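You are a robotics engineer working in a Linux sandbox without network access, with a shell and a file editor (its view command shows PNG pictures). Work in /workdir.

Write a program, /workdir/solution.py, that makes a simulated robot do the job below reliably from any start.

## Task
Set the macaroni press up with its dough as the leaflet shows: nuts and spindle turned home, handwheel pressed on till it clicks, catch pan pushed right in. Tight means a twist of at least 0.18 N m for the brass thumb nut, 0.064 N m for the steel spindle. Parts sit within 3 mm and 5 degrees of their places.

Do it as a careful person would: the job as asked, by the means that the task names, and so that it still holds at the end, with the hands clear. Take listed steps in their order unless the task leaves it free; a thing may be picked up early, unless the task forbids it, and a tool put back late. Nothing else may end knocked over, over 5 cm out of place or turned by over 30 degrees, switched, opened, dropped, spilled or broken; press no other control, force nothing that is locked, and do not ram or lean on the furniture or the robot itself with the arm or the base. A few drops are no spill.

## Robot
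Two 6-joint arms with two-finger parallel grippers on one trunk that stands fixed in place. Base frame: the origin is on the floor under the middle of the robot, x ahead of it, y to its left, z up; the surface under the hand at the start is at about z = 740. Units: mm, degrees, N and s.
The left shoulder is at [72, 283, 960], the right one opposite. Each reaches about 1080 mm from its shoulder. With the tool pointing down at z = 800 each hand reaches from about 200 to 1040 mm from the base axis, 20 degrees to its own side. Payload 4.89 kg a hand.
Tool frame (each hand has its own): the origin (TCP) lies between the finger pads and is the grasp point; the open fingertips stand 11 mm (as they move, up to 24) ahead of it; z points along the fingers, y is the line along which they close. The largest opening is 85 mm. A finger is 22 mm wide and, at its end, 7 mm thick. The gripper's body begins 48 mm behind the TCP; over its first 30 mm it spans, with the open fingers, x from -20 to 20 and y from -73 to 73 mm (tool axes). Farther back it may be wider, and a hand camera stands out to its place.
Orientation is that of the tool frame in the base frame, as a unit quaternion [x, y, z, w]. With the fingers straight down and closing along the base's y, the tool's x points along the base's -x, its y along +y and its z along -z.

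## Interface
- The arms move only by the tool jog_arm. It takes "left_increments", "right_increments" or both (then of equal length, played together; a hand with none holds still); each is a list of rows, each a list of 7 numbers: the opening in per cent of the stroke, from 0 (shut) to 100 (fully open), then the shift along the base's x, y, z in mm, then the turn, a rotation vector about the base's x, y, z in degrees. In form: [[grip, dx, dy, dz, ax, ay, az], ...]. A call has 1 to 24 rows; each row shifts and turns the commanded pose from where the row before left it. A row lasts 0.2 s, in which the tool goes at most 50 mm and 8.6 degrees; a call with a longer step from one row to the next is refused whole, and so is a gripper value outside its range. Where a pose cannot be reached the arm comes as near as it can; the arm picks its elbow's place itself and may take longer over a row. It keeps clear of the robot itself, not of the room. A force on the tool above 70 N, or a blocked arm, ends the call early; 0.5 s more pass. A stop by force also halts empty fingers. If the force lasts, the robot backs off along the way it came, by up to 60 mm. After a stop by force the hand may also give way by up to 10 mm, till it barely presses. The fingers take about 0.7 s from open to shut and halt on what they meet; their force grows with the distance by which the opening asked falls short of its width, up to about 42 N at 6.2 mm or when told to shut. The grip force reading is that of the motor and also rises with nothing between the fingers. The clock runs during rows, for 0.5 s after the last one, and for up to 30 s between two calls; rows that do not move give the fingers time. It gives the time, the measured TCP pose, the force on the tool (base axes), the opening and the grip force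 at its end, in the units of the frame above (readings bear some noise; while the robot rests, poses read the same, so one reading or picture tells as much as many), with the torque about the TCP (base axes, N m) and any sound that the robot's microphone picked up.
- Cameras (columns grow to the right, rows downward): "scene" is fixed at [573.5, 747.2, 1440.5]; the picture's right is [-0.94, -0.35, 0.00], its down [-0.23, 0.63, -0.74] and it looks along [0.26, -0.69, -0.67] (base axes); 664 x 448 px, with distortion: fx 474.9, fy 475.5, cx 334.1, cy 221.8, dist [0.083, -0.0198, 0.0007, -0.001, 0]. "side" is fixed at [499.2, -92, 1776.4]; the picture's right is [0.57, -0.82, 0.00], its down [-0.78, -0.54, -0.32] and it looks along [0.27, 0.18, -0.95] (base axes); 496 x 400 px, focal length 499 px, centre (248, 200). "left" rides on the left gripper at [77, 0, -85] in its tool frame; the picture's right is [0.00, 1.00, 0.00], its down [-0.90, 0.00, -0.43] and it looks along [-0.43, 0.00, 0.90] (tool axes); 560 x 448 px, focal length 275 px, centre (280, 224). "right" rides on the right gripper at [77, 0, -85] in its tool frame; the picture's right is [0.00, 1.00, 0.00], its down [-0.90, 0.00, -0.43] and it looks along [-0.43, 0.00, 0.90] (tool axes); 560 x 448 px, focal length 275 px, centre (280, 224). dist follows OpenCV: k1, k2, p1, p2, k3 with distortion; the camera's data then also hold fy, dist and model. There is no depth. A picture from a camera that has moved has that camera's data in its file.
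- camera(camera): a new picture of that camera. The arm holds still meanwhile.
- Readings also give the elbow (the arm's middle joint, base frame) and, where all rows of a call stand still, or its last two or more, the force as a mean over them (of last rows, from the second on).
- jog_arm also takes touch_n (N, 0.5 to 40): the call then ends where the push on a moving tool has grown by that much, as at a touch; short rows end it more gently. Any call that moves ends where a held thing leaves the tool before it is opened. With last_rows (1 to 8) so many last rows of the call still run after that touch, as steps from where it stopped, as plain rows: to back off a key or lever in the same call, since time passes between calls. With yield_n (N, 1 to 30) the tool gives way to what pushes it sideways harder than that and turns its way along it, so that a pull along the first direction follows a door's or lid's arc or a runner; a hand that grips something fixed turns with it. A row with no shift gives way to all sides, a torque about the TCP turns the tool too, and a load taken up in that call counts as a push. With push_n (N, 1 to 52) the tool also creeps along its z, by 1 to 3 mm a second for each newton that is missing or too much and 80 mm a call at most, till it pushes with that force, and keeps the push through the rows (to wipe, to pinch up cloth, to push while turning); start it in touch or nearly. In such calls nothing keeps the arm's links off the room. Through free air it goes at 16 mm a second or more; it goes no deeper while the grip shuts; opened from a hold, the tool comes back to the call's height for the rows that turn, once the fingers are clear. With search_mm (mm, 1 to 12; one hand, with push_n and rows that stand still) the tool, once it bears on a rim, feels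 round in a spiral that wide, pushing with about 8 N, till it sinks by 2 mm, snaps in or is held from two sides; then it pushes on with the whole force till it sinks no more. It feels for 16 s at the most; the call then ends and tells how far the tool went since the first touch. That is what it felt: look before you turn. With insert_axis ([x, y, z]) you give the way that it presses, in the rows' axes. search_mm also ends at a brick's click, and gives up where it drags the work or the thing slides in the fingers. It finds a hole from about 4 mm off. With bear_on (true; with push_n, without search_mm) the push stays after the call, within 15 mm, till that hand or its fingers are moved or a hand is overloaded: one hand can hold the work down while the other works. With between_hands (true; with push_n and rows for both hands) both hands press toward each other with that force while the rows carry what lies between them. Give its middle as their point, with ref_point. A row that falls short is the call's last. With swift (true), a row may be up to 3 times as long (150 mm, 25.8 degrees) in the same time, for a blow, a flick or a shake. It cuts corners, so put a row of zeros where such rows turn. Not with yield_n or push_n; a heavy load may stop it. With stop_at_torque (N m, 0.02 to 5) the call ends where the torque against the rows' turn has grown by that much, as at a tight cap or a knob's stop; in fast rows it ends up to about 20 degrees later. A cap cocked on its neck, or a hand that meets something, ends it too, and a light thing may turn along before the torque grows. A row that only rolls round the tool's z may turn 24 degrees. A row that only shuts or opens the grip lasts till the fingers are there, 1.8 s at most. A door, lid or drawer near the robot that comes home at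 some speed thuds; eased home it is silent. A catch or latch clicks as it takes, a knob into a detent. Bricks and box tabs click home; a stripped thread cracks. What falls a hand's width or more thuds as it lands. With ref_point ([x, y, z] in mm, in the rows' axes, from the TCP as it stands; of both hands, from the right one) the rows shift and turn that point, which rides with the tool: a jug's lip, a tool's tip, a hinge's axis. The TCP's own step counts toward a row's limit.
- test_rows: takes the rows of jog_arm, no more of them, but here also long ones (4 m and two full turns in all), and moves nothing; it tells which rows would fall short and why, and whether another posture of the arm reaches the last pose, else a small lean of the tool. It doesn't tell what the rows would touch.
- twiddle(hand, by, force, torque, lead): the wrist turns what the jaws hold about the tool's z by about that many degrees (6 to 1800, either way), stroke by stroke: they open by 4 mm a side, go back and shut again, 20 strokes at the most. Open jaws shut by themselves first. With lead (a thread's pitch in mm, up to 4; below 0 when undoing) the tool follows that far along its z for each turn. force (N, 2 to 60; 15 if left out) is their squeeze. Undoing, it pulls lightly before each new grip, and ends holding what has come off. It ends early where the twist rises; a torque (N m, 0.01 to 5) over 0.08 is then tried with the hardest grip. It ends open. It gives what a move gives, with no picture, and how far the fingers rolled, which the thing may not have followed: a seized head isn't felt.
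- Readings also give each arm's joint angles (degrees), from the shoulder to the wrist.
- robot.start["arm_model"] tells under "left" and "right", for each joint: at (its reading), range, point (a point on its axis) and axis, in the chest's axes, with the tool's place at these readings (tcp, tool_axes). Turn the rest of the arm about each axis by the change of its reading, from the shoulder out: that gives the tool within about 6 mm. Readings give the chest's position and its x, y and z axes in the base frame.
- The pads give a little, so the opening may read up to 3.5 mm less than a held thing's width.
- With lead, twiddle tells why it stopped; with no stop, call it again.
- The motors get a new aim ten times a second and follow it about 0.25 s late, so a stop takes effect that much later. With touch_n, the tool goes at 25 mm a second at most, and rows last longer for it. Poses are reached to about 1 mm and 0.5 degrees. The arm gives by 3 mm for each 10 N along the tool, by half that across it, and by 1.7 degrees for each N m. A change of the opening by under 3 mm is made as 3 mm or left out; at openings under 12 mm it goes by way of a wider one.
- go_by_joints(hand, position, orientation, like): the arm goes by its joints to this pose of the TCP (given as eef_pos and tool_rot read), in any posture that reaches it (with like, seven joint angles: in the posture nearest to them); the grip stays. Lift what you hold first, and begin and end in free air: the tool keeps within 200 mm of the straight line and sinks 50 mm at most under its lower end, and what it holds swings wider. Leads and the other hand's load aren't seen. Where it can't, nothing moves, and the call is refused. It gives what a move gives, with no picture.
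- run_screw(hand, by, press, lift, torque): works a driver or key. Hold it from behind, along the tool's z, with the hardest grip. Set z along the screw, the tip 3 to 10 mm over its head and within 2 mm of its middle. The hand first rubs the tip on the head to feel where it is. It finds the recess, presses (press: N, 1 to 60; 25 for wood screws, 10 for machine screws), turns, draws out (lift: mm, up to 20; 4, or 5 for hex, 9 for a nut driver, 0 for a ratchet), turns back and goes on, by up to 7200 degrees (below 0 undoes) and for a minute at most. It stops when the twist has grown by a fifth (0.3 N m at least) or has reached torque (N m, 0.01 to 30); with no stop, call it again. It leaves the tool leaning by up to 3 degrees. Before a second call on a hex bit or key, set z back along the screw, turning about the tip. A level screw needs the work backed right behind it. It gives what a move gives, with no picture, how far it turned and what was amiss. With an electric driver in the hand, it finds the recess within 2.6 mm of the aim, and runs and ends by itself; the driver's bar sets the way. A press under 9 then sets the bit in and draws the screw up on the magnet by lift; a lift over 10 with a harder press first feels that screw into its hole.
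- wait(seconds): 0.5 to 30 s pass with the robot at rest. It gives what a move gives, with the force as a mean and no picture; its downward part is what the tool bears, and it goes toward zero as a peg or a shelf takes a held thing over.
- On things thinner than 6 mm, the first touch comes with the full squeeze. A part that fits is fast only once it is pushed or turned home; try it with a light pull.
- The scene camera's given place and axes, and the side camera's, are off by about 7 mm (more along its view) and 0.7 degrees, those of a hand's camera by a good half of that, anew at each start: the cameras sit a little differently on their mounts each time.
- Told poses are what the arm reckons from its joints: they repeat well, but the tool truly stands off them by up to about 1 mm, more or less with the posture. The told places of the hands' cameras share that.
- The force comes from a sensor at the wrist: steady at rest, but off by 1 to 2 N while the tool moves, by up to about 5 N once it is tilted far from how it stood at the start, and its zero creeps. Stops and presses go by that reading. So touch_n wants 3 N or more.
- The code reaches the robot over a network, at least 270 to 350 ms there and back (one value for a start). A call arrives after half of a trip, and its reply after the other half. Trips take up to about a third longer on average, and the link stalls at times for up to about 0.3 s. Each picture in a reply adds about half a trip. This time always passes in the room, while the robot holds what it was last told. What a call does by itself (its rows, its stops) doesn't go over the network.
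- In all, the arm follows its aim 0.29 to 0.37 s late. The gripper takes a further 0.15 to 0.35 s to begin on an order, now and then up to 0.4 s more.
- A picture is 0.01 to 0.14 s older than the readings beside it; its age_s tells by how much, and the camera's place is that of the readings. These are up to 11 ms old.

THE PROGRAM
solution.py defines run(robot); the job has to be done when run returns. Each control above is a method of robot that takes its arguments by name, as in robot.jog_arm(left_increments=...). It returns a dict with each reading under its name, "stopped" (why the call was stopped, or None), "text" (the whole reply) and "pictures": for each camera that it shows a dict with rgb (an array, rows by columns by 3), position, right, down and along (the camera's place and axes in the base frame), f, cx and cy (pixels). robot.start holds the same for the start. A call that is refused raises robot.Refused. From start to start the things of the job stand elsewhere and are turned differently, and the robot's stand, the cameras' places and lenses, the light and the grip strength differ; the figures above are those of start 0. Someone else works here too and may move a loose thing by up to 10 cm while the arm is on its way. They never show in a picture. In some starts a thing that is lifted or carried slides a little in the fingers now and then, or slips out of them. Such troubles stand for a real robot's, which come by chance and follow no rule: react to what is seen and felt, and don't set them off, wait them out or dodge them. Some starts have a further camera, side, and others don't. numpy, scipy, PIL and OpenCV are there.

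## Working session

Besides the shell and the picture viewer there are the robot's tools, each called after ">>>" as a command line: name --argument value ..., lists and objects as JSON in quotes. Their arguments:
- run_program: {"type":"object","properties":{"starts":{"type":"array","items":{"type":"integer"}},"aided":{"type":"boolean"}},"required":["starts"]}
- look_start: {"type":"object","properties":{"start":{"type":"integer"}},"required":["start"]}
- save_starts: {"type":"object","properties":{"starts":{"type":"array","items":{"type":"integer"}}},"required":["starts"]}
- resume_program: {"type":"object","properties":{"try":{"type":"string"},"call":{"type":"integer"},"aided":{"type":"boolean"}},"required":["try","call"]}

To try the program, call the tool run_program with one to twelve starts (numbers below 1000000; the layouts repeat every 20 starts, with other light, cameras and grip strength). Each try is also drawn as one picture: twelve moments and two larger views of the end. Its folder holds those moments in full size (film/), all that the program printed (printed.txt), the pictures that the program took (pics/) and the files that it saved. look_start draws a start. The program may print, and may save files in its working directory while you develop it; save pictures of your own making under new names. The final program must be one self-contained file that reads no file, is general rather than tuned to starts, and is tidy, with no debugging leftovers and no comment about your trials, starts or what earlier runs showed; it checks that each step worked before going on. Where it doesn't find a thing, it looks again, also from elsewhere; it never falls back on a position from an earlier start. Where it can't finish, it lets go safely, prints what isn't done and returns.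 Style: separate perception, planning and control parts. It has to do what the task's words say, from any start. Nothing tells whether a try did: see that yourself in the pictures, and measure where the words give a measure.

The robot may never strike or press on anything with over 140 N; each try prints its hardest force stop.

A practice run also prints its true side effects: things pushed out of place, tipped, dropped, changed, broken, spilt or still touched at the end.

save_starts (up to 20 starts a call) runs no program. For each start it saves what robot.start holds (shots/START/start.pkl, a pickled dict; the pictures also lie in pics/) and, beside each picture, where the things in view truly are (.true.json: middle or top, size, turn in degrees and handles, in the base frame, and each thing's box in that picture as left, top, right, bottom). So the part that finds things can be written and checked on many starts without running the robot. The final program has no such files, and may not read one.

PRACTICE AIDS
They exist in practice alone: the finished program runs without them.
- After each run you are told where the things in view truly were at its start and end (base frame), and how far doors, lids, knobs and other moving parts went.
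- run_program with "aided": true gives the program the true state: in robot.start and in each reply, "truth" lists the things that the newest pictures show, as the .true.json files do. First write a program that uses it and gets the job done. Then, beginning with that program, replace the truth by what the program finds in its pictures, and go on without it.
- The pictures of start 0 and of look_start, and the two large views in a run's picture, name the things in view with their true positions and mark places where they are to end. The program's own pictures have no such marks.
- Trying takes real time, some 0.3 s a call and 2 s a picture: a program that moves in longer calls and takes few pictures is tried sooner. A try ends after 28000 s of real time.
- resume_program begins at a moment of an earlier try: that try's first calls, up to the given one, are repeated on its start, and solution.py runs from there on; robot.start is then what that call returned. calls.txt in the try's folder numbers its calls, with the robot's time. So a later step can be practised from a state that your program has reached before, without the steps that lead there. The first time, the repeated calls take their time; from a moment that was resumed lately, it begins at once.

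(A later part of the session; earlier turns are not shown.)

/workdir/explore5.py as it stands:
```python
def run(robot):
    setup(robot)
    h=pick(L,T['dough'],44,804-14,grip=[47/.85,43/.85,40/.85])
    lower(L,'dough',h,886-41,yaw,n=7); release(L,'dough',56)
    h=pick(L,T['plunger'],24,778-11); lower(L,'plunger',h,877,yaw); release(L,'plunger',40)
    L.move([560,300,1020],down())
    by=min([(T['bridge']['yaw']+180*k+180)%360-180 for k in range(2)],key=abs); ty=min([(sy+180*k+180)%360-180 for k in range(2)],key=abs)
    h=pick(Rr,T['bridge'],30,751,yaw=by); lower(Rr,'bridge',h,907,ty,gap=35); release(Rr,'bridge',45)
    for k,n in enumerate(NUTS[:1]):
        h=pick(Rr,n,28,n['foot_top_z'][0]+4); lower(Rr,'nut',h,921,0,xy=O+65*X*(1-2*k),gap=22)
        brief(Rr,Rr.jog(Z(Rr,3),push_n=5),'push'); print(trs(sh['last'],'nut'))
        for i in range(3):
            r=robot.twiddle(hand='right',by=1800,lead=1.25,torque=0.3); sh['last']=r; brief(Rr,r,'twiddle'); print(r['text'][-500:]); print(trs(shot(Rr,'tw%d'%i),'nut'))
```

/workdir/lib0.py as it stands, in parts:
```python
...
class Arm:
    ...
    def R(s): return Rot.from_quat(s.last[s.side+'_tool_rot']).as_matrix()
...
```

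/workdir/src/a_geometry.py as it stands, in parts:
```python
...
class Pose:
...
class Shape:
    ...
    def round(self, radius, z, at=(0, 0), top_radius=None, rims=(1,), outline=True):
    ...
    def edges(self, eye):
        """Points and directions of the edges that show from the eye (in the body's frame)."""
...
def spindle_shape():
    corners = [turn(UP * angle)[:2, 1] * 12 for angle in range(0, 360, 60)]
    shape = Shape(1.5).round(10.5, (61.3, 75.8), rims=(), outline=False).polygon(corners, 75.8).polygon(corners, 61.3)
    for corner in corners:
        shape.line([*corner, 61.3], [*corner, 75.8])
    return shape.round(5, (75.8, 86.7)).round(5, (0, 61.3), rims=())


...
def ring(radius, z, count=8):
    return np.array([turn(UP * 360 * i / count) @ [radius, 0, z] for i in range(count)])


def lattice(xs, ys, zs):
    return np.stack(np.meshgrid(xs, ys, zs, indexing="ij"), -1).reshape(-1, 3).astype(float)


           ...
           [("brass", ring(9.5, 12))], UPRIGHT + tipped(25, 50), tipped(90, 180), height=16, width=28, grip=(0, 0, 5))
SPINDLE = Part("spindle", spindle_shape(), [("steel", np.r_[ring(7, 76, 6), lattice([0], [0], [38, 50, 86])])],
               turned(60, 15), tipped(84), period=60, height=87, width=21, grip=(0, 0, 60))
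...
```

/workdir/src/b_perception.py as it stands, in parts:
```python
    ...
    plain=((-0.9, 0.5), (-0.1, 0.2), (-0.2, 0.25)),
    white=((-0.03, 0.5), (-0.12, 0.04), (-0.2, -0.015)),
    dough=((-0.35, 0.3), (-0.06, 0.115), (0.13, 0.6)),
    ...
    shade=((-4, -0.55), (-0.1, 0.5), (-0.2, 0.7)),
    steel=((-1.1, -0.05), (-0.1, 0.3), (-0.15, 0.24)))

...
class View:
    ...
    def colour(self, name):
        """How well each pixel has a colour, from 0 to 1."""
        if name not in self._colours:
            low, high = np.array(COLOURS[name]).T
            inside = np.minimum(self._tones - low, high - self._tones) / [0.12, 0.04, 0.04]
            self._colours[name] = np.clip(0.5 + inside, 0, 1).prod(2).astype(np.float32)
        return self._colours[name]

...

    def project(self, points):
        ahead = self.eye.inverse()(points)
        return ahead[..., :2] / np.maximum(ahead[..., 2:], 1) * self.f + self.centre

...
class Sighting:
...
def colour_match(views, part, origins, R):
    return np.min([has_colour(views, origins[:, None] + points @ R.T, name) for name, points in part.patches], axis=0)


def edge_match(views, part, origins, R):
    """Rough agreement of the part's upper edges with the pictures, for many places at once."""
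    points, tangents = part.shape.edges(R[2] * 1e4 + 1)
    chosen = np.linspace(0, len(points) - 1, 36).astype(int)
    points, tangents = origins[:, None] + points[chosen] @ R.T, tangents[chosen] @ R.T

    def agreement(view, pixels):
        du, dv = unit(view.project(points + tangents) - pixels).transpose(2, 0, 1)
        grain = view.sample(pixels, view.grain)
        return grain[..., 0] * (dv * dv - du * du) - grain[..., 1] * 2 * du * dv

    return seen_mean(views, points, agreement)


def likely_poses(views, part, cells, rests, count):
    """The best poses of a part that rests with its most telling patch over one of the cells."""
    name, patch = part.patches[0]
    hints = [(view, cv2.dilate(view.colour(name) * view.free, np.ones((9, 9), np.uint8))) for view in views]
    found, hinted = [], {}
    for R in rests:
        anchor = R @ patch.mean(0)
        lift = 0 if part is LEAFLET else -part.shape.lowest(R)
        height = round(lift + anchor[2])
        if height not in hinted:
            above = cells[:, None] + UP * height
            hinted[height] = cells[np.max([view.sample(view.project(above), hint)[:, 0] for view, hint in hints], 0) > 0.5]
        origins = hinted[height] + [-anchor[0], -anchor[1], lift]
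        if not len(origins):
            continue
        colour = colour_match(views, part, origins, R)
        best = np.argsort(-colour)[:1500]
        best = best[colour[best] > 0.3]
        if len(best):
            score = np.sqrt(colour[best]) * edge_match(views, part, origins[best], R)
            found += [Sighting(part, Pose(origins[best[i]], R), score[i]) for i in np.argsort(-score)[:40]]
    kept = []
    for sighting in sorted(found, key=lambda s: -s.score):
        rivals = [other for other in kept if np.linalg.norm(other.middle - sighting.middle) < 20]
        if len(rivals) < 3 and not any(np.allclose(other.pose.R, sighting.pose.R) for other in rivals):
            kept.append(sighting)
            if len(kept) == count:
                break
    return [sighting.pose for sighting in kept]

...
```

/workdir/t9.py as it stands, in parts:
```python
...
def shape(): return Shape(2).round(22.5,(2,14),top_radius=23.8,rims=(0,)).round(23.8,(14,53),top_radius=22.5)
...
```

View /workdir/v/a.png

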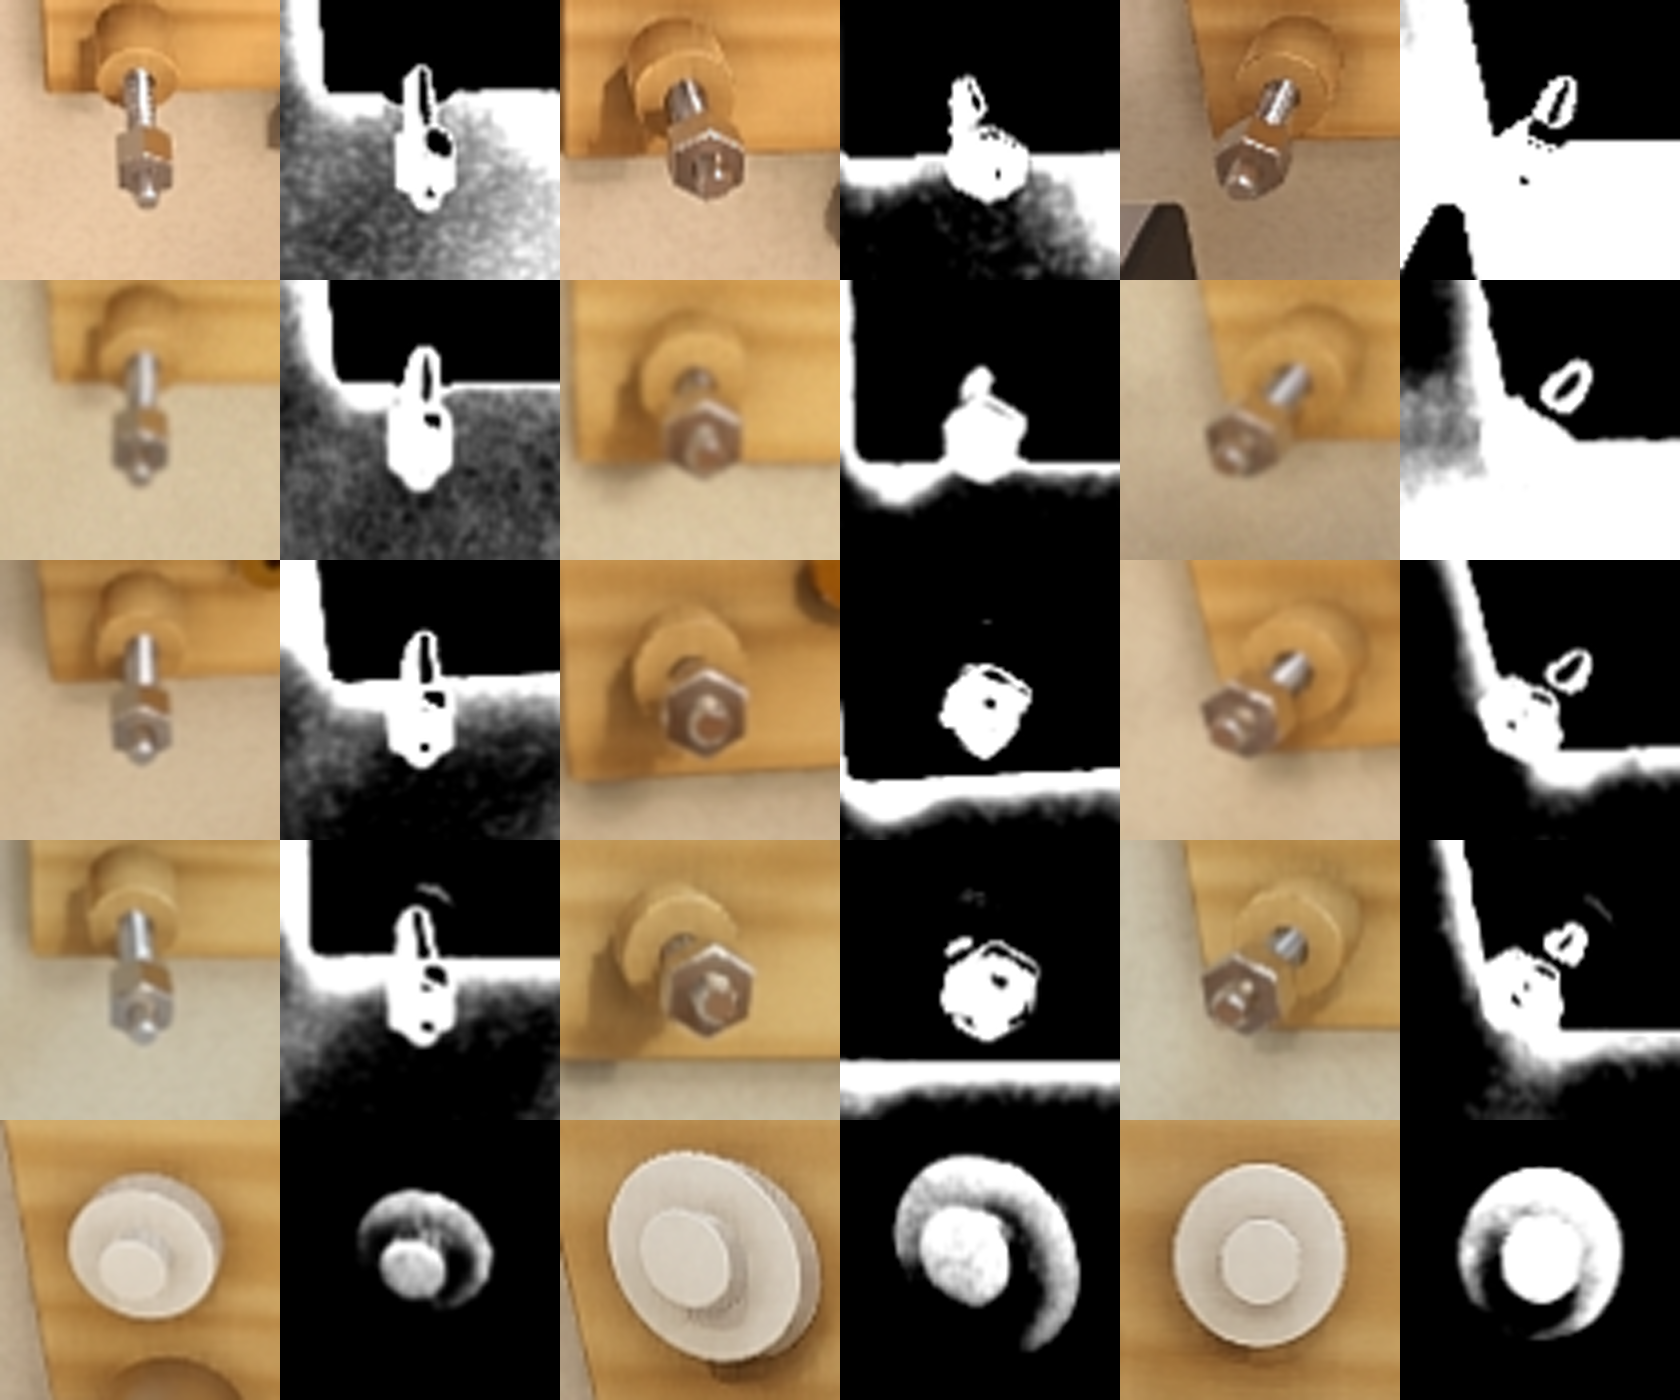

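```bash
cd /workdir; python - <<'E'
s=open('src/b_perception.py').read()
s=s.replace("white=((-0.03, 0.5), (-0.12, 0.04), (-0.2, -0.015))","white=((-0.2, 0.5), (-0.12, 0.05), (-0.2, 0.02))")
s=s.replace("steel=((-1.1, -0.05)","steel=((-1.1, -0.12)")
s=s.replace('''def edge_match(views, part, origins, R):
    """Rough agreement of the part's upper edges with the pictures, for many places at once."""
    points, tangents = part.shape.edges(R[2] * 1e4 + 1)
    chosen = np.linspace(0, len(points) - 1, 36).astype(int)
''','''def edge_match(views, part, origins, R, count):
    """Rough agreement of the part's upper edges with the pictures, for many places at once."""
    points, tangents = part.shape.edges(R[2] * 1e4 + 1)
    chosen = np.linspace(0, len(points) - 1, count).astype(int)
''')
s=s.replace('''    hints = [(view, cv2.dilate(view.colour(name) * view.free, np.ones((9, 9), np.uint8))) for view in views]
''','''    hints = [(view, view.hint(name)) for view in views]
''')
s=s.replace('''        colour = colour_match(views, part, origins, R)
        best = np.argsort(-colour)[:1500]
        best = best[colour[best] > 0.3]
        if len(best):
            score = np.sqrt(colour[best]) * edge_match(views, part, origins[best], R)
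            found += [Sighting(part, Pose(origins[best[i]], R), score[i]) for i in np.argsort(-score)[:40]]
''','''        colour = np.sqrt(colour_match(views, part, origins, R))
        best = np.flatnonzero(colour > 0.55)
        for samples, keep in ((11, 400), (40, 40)):
            score = colour[best] * edge_match(views, part, origins[best], R, samples) if len(best) else np.zeros(0)
            best, score = best[np.argsort(-score)[:keep]], np.sort(score)[::-1]
        found += [Sighting(part, Pose(origin, R), value) for origin, value in zip(origins[best], score)]
''')
s=s.replace('''    def project(self''','''    def hint(self, name):
        """Where a thing of this colour may be: the colour close by and an edge not far off."""
        edge = cv2.dilate((np.linalg.norm(self.grain, axis=2) > 0.5) * self.free.view(np.uint8), np.ones((61, 61)))
        return cv2.dilate(self.colour(name) * self.free, np.ones((9, 9))) * edge

    def project(self''',1)
open('src/b_perception.py','w').write(s)
s=open('src/a_geometry.py').read()
s=s.replace('''[("steel", np.r_[ring(7, 76, 6), lattice([0], [0], [38, 50, 86])])]''','''[("steel", np.r_[ring(7, 76, 6), [[0, 0, 86]]])]''')
s=s.replace('''    return shape.round(5, (75.8, 86.7)).round(5, (0, 61.3), rims=())''','''    return shape.round(5, (75.8, 86.7)).round(5, (0, 61.3), rims=())''')
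open('src/a_geometry.py','w').write(s)
E
time python t12.py | grep -o -E "(^ ?[0-9]+|spin[^|]*|plun[^|]*|[a-z0-9]+!!![^|]*|^\{.*)" | tr '\n' ' '; echo; grep -v "^\[" runs/009_start2/printed.txt | cut -c1-260 | sed -n '/spindle/,$p' | head -60; cat explore7.py | sed -n '1,70p' | cut -c1-220 | grep -n -i -A12 "def strokes\|def screw" | head -40
```

```text
 0 plun 0.86/0.00 e0.1 a0  spin 0.73/0.44 e3.2 a5   1 die!!! 0.92/0.00 e7.8 a21  plun 0.91/0.00 e0.3 a0  spin 0.57/0.40 e0.6 a1  23 plun 0.89/0.00 e0.5 a0  spin 0.57/0.34 e3.0 a3  24 plun 0.88/0.00 e0.3 a0  pan!!! 0.82/0.37 e7.1 a6  spin 0.62/0.41 e3.5 a4  25 plun 0.93/0.00 e0.3 a0  spin 0.60/0.26 e0.9 a0  26 die!!! 0.64/0.00 e6.9 a13  plun 0.92/0.00 e0.1 a0  spin 0.69/0.33 e2.4 a3  27 plun 0.84/0.00 e0.2 a0  spin 0.66/0.35 e1.7 a3  28 plun 0.89/0.00 e0.1 a0  spin 0.71/0.43 e2.4 a3  29 plun 0.85/0.00 e0.3 a0  spin 0.68/0.32 e2.6 a4  30 plun 0.92/0.00 e0.2 a0  spin 0.67/0.39 e1.0 a2  31 plun 0.93/0.00 e0.3 a0  spin 0.66/0.31 e3.4 a4  {'leaf': 0.6, 'die': 0.2, 'barrel': 0.4, 'dough': 0.6, 'plunger': 1.2, 'pan': 1.1, 'bridge': 0.9, 'nut0': 0.4, 'spindle': 0.5, 'handwheel': 0.7} 
1:def strokes(robot,a,name,pitch,torque,wopen,n=12):
2-    for i in range(n):
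3-        back=sh['last'][a.side+'_joint angles'][6]+160
4-        a.grip=wopen/.85; m=int(np.ceil(back/23.5)); ax=-a.R[:,2]
5-        a.jog(Z(a,1)+[[a.grip,0,0,0,*(ax*back/m)]]*m+Z(a,1)+[[0,0,0,0,0,0,0]]); a.grip=0; brief(a,sh['last'],'regrip')
6-        r=a.jog([[0,0,0,-pitch*20/360,*(-ax*20)]]*15,stop_at_torque=torque); brief(a,r,'turn'); print(trs(r,name))
7-        if r['stopped']: break
8-    brief(a,a.jog(Z(a,3)),'hold')
9-def run(robot):
10-    robot=Timed(robot)
11-    setup(robot)
12-    a=L; t=T['pan']; py=np.radians(t['yaw']); PY=np.array([-np.sin(py),np.cos(py),0]); c=np.array(t['centre'])
13-    Rg=down(t['yaw']+90,25); zt=Rg[:,2]; g=c-40*PY; g[2]=762; p=g-zt*13
real	1m12.120s
user	1m11.612s
sys	0m1.511s
```

```bash
cd /workdir; cut -c1-250 runs/009_start2/printed.txt | tail -42; sed -n '14,70p' explore7.py | cut -c1-240; ls runs/009_start2
```

```text
bottom at 179.21555015664467
[([688.0, -151.0, 964.0], -89.0, 0)]
push      t=114.6 p=[ 688.5 -151.2 1003.9] F=[-0.5  0.2  4.5] M=[-0.03, 0.02, 0.01] w=20.8 ff=37.0 j6=11.6 {}
[([688.0, -151.0, 964.0], -89.0, 0)]
start     t=116.8 p=[ 688.4 -150.9 1002.8] F=[ 0.  -0.2  3.3] M=[0.03, 0.02, 0.02] w=20.8 ff=37.0 j6=131.9 {}
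[([688.0, -151.0, 962.0], 150.0, 0)]
regrip    t=122.2 p=[ 688.3 -151.1 1001.3] F=[-0.4  0.5  0.1] M=[-0.03, 0.02, 0.01] w=20.8 ff=37.0 j6=-159.9 {}
turn      t=127.4 p=[ 688.1 -151.1 1000.4] F=[ 0.4 -0.4 -0.3] M=[-0.1, -0.05, -0.02] w=20.8 ff=37.1 j6=140.0 {}
[([688.0, -151.0, 961.0], -159.0, 0)]
regrip    t=133.8 p=[ 688.4 -151.2 1001.6] F=[-0.4  0.   2.3] M=[-0.02, -0.06, -0.02] w=20.8 ff=36.6 j6=-159.8 {}
turn      t=137.7 p=[ 688.2 -151.2  998.3] F=[-0.5  0.5  0.2] M=[0.03, -0.2, 0.01] w=20.8 ff=37.1 j6=140.0 {}
[([688.0, -151.0, 956.0], -98.0, 0)]
regrip    t=143.1 p=[ 688.3 -151.3  998.8] F=[0.1 0.1 0. ] M=[-0.02, -0.01, 0.03] w=20.8 ff=36.7 j6=-160.1 {}
turn      t=147.0 p=[ 688.4 -151.   995.8] F=[0.2 0.  0.4] M=[0.02, -0.01, 0.03] w=20.8 ff=36.9 j6=139.9 {}
[([688.0, -151.0, 953.0], -38.0, 0)]
regrip    t=152.4 p=[ 688.6 -151.1  997.2] F=[-0.3  0.   0.1] M=[-0.01, -0.05, 0.01] w=20.8 ff=36.9 j6=-159.8 {}
turn      t=155.9 p=[ 688.8 -151.7  995. ] F=[ 0.9 -0.7  0.2] M=[-0.04, -0.03, 0.34] w=21.1 ff=36.7 j6=76.1 {'stopped': 'stopped in row 14 (right hand): the torque grew by the amount asked; the commanded pose is now the measured one'}
[([688.0, -151.0, 950.0], 90.0, 1)]
hold      t=157.5 p=[ 688.7 -151.6  995. ] F=[ 0.1 -0.5  0.3] M=[-0.08, -0.1, 0.24] w=21.1 ff=36.8 j6=75.0 {}
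open      t=159.0 p=[ 688.7 -151.6  995. ] F=[-0.2 -0.1 -0.1] M=[0.01, -0.05, 0.01] w=40.0 ff=0.2 j6=75.5 {}
[([688.0, -152.0, 950.0], 90.0, 0)]
shut      t=180.1 p=[ 776.8 -342.1  780. ] F=[-0.2  0.3  0.5] M=[-0.06, -0.08, 0.02] w=0.0 ff=27.7 j6=-4.2 {}
lift      t=181.8 p=[ 777.1 -341.8  829.3] F=[ 0.   0.4 -0.7] M=[-0.07, -0.03, 0.0] w=0.0 ff=27.9 j6=-4.2 {}
[([682.0, -358.0, 762.0], 97.0, 0)]
SLIPPED
shut      t=199.4 p=[ 681.6 -357.6  779.8] F=[ 0.1  0.4 -0.1] M=[-0.07, -0.02, 0.03] w=55.2 ff=36.4 j6=-6.9 {}
lift      t=201.2 p=[ 682.3 -358.1  829.6] F=[-0.1  0.3 -0.9] M=[-0.03, -0.04, -0.03] w=55.2 ff=36.6 j6=-6.9 {}
[([682.0, -358.0, 1038.0], 98.0, 0)]
[([689.0, -151.0, 1014.0], 98.0, 1)]
touch     t=216.3 p=[ 688.5 -151.3 1014.8] F=[0.  0.3 1.2] M=[-0.04, -0.06, 0.01] w=55.2 ff=36.6 j6=11.8 {'stopped': "stopped in row 11 (right hand): the force on the tool changed by as much as was asked; the commanded pose now lies on the row's line
bottom at 244.08803257292595
[([688.0, -151.0, 997.0], 98.0, 1)]
push      t=218.9 p=[ 688.7 -151.  1014.5] F=[0.  0.3 9.9] M=[0.01, 0.11, 0.01] w=55.2 ff=36.6 j6=11.8 {}
[([689.0, -151.0, 996.0], 98.0, 1)]
push      t=221.1 p=[ 688.4 -151.1 1013.2] F=[-2.7 -1.2 20.3] M=[0.03, 0.14, 0.01] w=55.2 ff=36.3 j6=11.8 {'heard': 'snap'}
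[([688.0, -151.0, 995.0], 98.0, 0)]
push      t=223.2 p=[ 688.6 -151.5 1012.6] F=[-5.4 -1.3 34.9] M=[-0.16, 0.01, -0.05] w=55.2 ff=36.8 j6=11.9 {}
[([689.0, -152.0, 995.0], 98.0, 0)]
open      t=225.7 p=[ 689.4 -151.5 1012.6] F=[-0.1  0.7  0. ] M=[-0.11, -0.05, 0.01] w=74.8 ff=0.0 j6=11.9 {}
[([689.0, -151.0, 995.0], 98.0, 0)]
camera 25 real 21.8
jog_arm 110 real 236.3
    a.move(p-zt*80+[0,0,60],Rg,grip=45); go(a,p-zt*60,Rg); shot(a,'pan_pre'); go(a,p,Rg,step=15); a.grip=0; brief(a,a.jog(Z(a,3)),'shut')
    a.move(p+[0,0,120],step=20); print(trs(shot(a,'pan_held'),'pan'))
    Rp=down(sy+90,25); Y3=np.r_[Y,0]; q=np.r_[O,762+3+3]-Y3*(57.5+72)-Rp[:,2]*13
    a.move(q+[0,0,120],Rp); go(a,q,Rp,step=20); print(trs(shot(a,'pan_near'),'pan'),O)
    brief(a,a.jog([[0,0,0,-1,0,0,0]]*8,touch_n=4),'down'); print(trs(sh['last'],'pan'))
    a.jog([[0,0,0,1,0,0,0]])
    brief(a,a.jog([[0,*(Y3*4),0,0,0]]*21,touch_n=6),'in'); print(trs(shot(a,'pan_in'),'pan'))
    brief(a,a.jog([[0,*(Y3*1),0,0,0]]*6,touch_n=10),'in2'); print(trs(sh['last'],'pan'))
    a.grip=40; a.jog(Z(a,1)); a.move(a.p-a.R[:,2]*60,step=20); print(trs(shot(a,'pan_done'),'pan')); a.move(a.p+[0,60,150]); a.move([560,300,1020],down())
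    a=Rr
    by=min([(T['bridge']['yaw']+180*k+180)%360-180 for k in range(2)],key=abs); ty=min([(sy+180*k+180)%360-180 for k in range(2)],key=abs)
    h=pick(Rr,T['bridge'],30,751,yaw=by); lower(Rr,'bridge',h,908,ty,gap=35); release(Rr,'bridge',45)
    s=T['spindle']
    h=pick(a,s,21,836-27,yaw=0,H=1040); lower(a,'spindle',h,918,0,gap=14,H=1045)
    brief(a,a.jog(Z(a,3),push_n=5),'push'); print(trs(sh['last'],'spindle'))
    brief(a,a.jog([[0,0,0,0,0,0,-20]]*6,push_n=4),'start'); print(trs(sh['last'],'spindle'))
    strokes(robot,a,'spindle',1.75,0.12,36)
    release(a,'spindle',40,H=1055)
    top=tr(sh['last'],'spindle')[0]['foot_top_z'][1]
    a.move([600,-300,1050],down())
    h=pick(a,T['handwheel'],56,775-15,H=1055); lower(a,'handwheel',h,top-6,0,gap=14,H=1058)
    for f in (10,20,35):
        brief(a,a.jog(Z(a,6),push_n=f),'push'); print(trs(sh['last'],'handwheel'))
    release(a,'handwheel',75,H=1058)
    robot.report()
calls.txt
ex.pkl
film
film.png
pics
printed.txt
solution.py
```

```bash
cd /workdir; cut -c1-200 runs/007_start13/printed.txt | head -48; grep -n "dough" explore5.py | cut -c1-200; cut -c1-220 runs/008_start13/printed.txt | tail -22
```

```text
shut      t=123.9 p=[531.6 323.8 811.4] F=[-0.2  0.2  0.4] M=[-0.05, -0.02, -0.01] w=47.6 ff=0.2 j6=-4.9 {}
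shut      t=127.9 p=[531.6 323.7 811.6] F=[-0.1  0.1  0.5] M=[-0.02, -0.04, -0.01] w=43.7 ff=1.5 j6=-4.9 {}
shut      t=131.1 p=[531.5 323.7 811.7] F=[-0.1  0.3  0.8] M=[-0.03, -0.02, -0.01] w=41.7 ff=3.2 j6=-4.9 {}
lift      t=132.8 p=[531.  322.9 861.8] F=[-0.4  0.1 -1.1] M=[-0.01, -0.06, -0.01] w=41.7 ff=2.7 j6=-4.8 {}
[([530.0, 323.0, 975.0], -17.0, 0)]
[([625.0, 14.0, 888.0], -49.0, 0)]
touch     t=148.3 p=[625.4  13.2 909.9] F=[ 0.1  0.6 -0.7] M=[-0.09, 0.01, -0.01] w=41.7 ff=3.3 j6=-8.0 {}
bottom at 106.43983394520706
[([625.0, 14.0, 875.0], -49.0, 0)]
open      t=150.3 p=[625.5  13.1 910.2] F=[0.2 0.5 0.2] M=[-0.07, 0.03, -0.01] w=56.6 ff=0.0 j6=-8.0 {}
[([622.0, 14.0, 849.0], -49.0, 0)]
shut      t=168.7 p=[621.4 211.9 791.3] F=[-0.1  0.7 -0.2] M=[-0.11, -0.02, -0.01] w=23.8 ff=30.7 j6=7.8 {}
lift      t=170.4 p=[622.6 211.8 841.7] F=[ 0.2  0.1 -1.2] M=[-0.02, 0.03, -0.03] w=23.8 ff=31.1 j6=7.8 {}
[([622.0, 212.0, 982.0], 29.0, 0)]
[([625.0, 14.0, 900.0], -5.0, 0)]
touch     t=184.6 p=[624.9  13.7 925.7] F=[ 0.2  0.5 -0.4] M=[-0.06, 0.03, -0.02] w=22.6 ff=31.2 j6=-8.5 {'stopped': "stopped in row 6 (left hand): the force on the tool changed by as much as was aske
bottom at 143.08077215492608
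[([625.0, 13.0, 891.0], -5.0, 0)]
open      t=186.8 p=[624.8  13.7 926. ] F=[ 0.5  0.6 -0.1] M=[-0.08, 0.06, -0.01] w=40.2 ff=0.0 j6=-8.5 {}
[([625.0, 13.0, 891.0], -5.0, 0)]
shut      t=209.4 p=[ 549.9 -210.   774.7] F=[-0.2  0.4  1.3] M=[-0.16, 0.03, -0.01] w=30.0 ff=30.5 j6=98.4 {}
lift      t=211.2 p=[ 549.5 -210.1  824.8] F=[ 0.5  0.4 -2.9] M=[-0.06, 0.07, -0.01] w=30.0 ff=30.9 j6=98.4 {}
[([550.0, -210.0, 991.0], -90.0, 0)]
[([625.0, 13.0, 948.0], 12.0, 0)]
touch     t=229.9 p=[625.7  13.3 933.8] F=[ 0.1  0.8 -2.1] M=[-0.11, -0.01, 0.02] w=30.0 ff=30.7 j6=14.8 {'stopped': "stopped in row 20 (right hand): the force on the tool changed by as much as was as
bottom at 168.13263304512475
[([626.0, 13.0, 915.0], 12.0, 0)]
open      t=231.9 p=[625.   12.9 933.8] F=[0.5 0.8 0.6] M=[-0.13, 0.08, 0.01] w=44.9 ff=0.1 j6=14.3 {}
[([625.0, 13.0, 915.0], 12.0, 0)]
shut      t=252.2 p=[ 637.1 -180.6  777. ] F=[0.1 1.1 1.4] M=[-0.14, 0.02, -0.01] w=28.1 ff=30.8 j6=9.8 {}
lift      t=254.0 p=[ 636.9 -180.9  826.5] F=[ 0.1  0.7 -0.4] M=[-0.11, 0.02, -0.01] w=28.1 ff=30.2 j6=9.8 {}
[([636.0, -181.0, 991.0], 2.0, 0), ([610.0, -340.0, 748.0], 52.0, 0)]
[([562.0, 1.0, 951.0], 1.0, 1), ([610.0, -340.0, 748.0], 52.0, 0)]
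touch     t=268.6 p=[561.8   0.  957.7] F=[0.1 0.5 1.7] M=[-0.16, -0.01, 0.0] w=28.1 ff=31.6 j6=28.2 {'stopped': "stopped in row 9 (right hand): the force on the tool changed by as much as was asked; 
bottom at 189.8638694126672
[([562.0, 0.0, 937.0], 1.0, 0), ([610.0, -340.0, 748.0], 52.0, 0)]
push      t=270.7 p=[561.8   0.  957.7] F=[-0.8  0.3  4.9] M=[-0.19, -0.01, 0.0] w=28.1 ff=30.7 j6=28.2 {}
[([562.0, 0.0, 937.0], 1.0, 0), ([610.0, -340.0, 748.0], 52.0, 0)]
twiddle   t=335.8 p=[5.620e+02 3.000e-01 9.542e+02] F=[-0.4  0.9  1. ] M=[-0.14, -0.04, 0.0] w=42.1 ff=0.0 j6=148.1 {'fingers rolled': 1020.0, 'strokes': 7}
bow: [82.8, 414.0, 1384.0]
right_eef_pos: [562.0, 0.3, 954.2]
right_tool_rot: [0.865, 0.501, 0.005, 0.006]
right_contact_force: [-0.4, 0.9, 1.0]
right_mean force: [-0.36, 0.78, 0.98]
right_moment: [-0.14, -0.04, 0.0]
right_gripper_width: 42.1
right_finger_force: 0.0
right_joint angles: [28.4, 24.6, 0.0, 88.1, 113.4, 90.6, 148.1]
3:    h=pick(L,T['dough'],44,804-14,grip=[47/.85,43/.85,40/.85])
4:    lower(L,'dough',h,886-41,yaw,n=7); release(L,'dough',56)
[([562.0, 0.0, 930.0], 3.0, 0), ([687.0, 26.0, 933.0], 68.0, 0)]
regrip    t=521.4 p=[688.6  26.3 955. ] F=[ 0.4 -0.8  1.6] M=[-0.19, -0.03, 0.02] w=26.1 ff=30.6 j6=-160.0 {}
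turn      t=525.6 p=[688.1  26.9 953.9] F=[-3.2 -1.4  3.9] M=[-0.09, -0.03, 0.02] w=26.1 ff=31.4 j6=160.3 {}
[([562.0, 0.0, 930.0], 3.0, 0), ([687.0, 26.0, 932.0], 113.0, 0)]
regrip    t=531.6 p=[689.   26.3 953.3] F=[ 0.4 -1.5  1.6] M=[-0.11, -0.06, 0.02] w=26.1 ff=30.6 j6=-160.3 {}
turn      t=535.7 p=[688.8  27.3 952.1] F=[-0.9  2.7  2.9] M=[-0.04, -0.03, 0.03] w=26.1 ff=30.5 j6=159.7 {}
[([562.0, 0.0, 930.0], 3.0, 0), ([687.0, 26.0, 931.0], 159.0, 0)]
regrip    t=541.3 p=[688.9  26.4 951.3] F=[ 0.3 -1.6  1.3] M=[-0.14, -0.05, 0.0] w=26.1 ff=30.2 j6=-160.2 {}
turn      t=545.1 p=[686.9  27.5 950.4] F=[-1.2  0.9  1.2] M=[-0.1, 0.02, 0.05] w=26.5 ff=30.6 j6=100.8 {'stopped': 'stopped in row 15 (right hand): the torque grew by the amount asked; the commanded pose is now the meas
[([562.0, 0.0, 930.0], 3.0, 0), ([687.0, 26.0, 930.0], -95.0, 0)]
hold      t=546.6 p=[686.9  27.5 950.4] F=[-1.4  2.4  1. ] M=[-0.08, 0.0, 0.07] w=26.5 ff=30.3 j6=100.8 {}
open      t=548.2 p=[687.1  27.2 950.4] F=[-0.5  0.8  1.2] M=[-0.12, -0.07, -0.01] w=42.5 ff=0.0 j6=100.8 {}
[([562.0, 0.0, 930.0], 3.0, 0), ([687.0, 26.0, 930.0], -95.0, 0)]
Traceback (most recent call last):
  File "solution.py", line 107, in run
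    s=T['spindle']
      ~^^^^^^^^^^^
KeyError: 'spindle'
```

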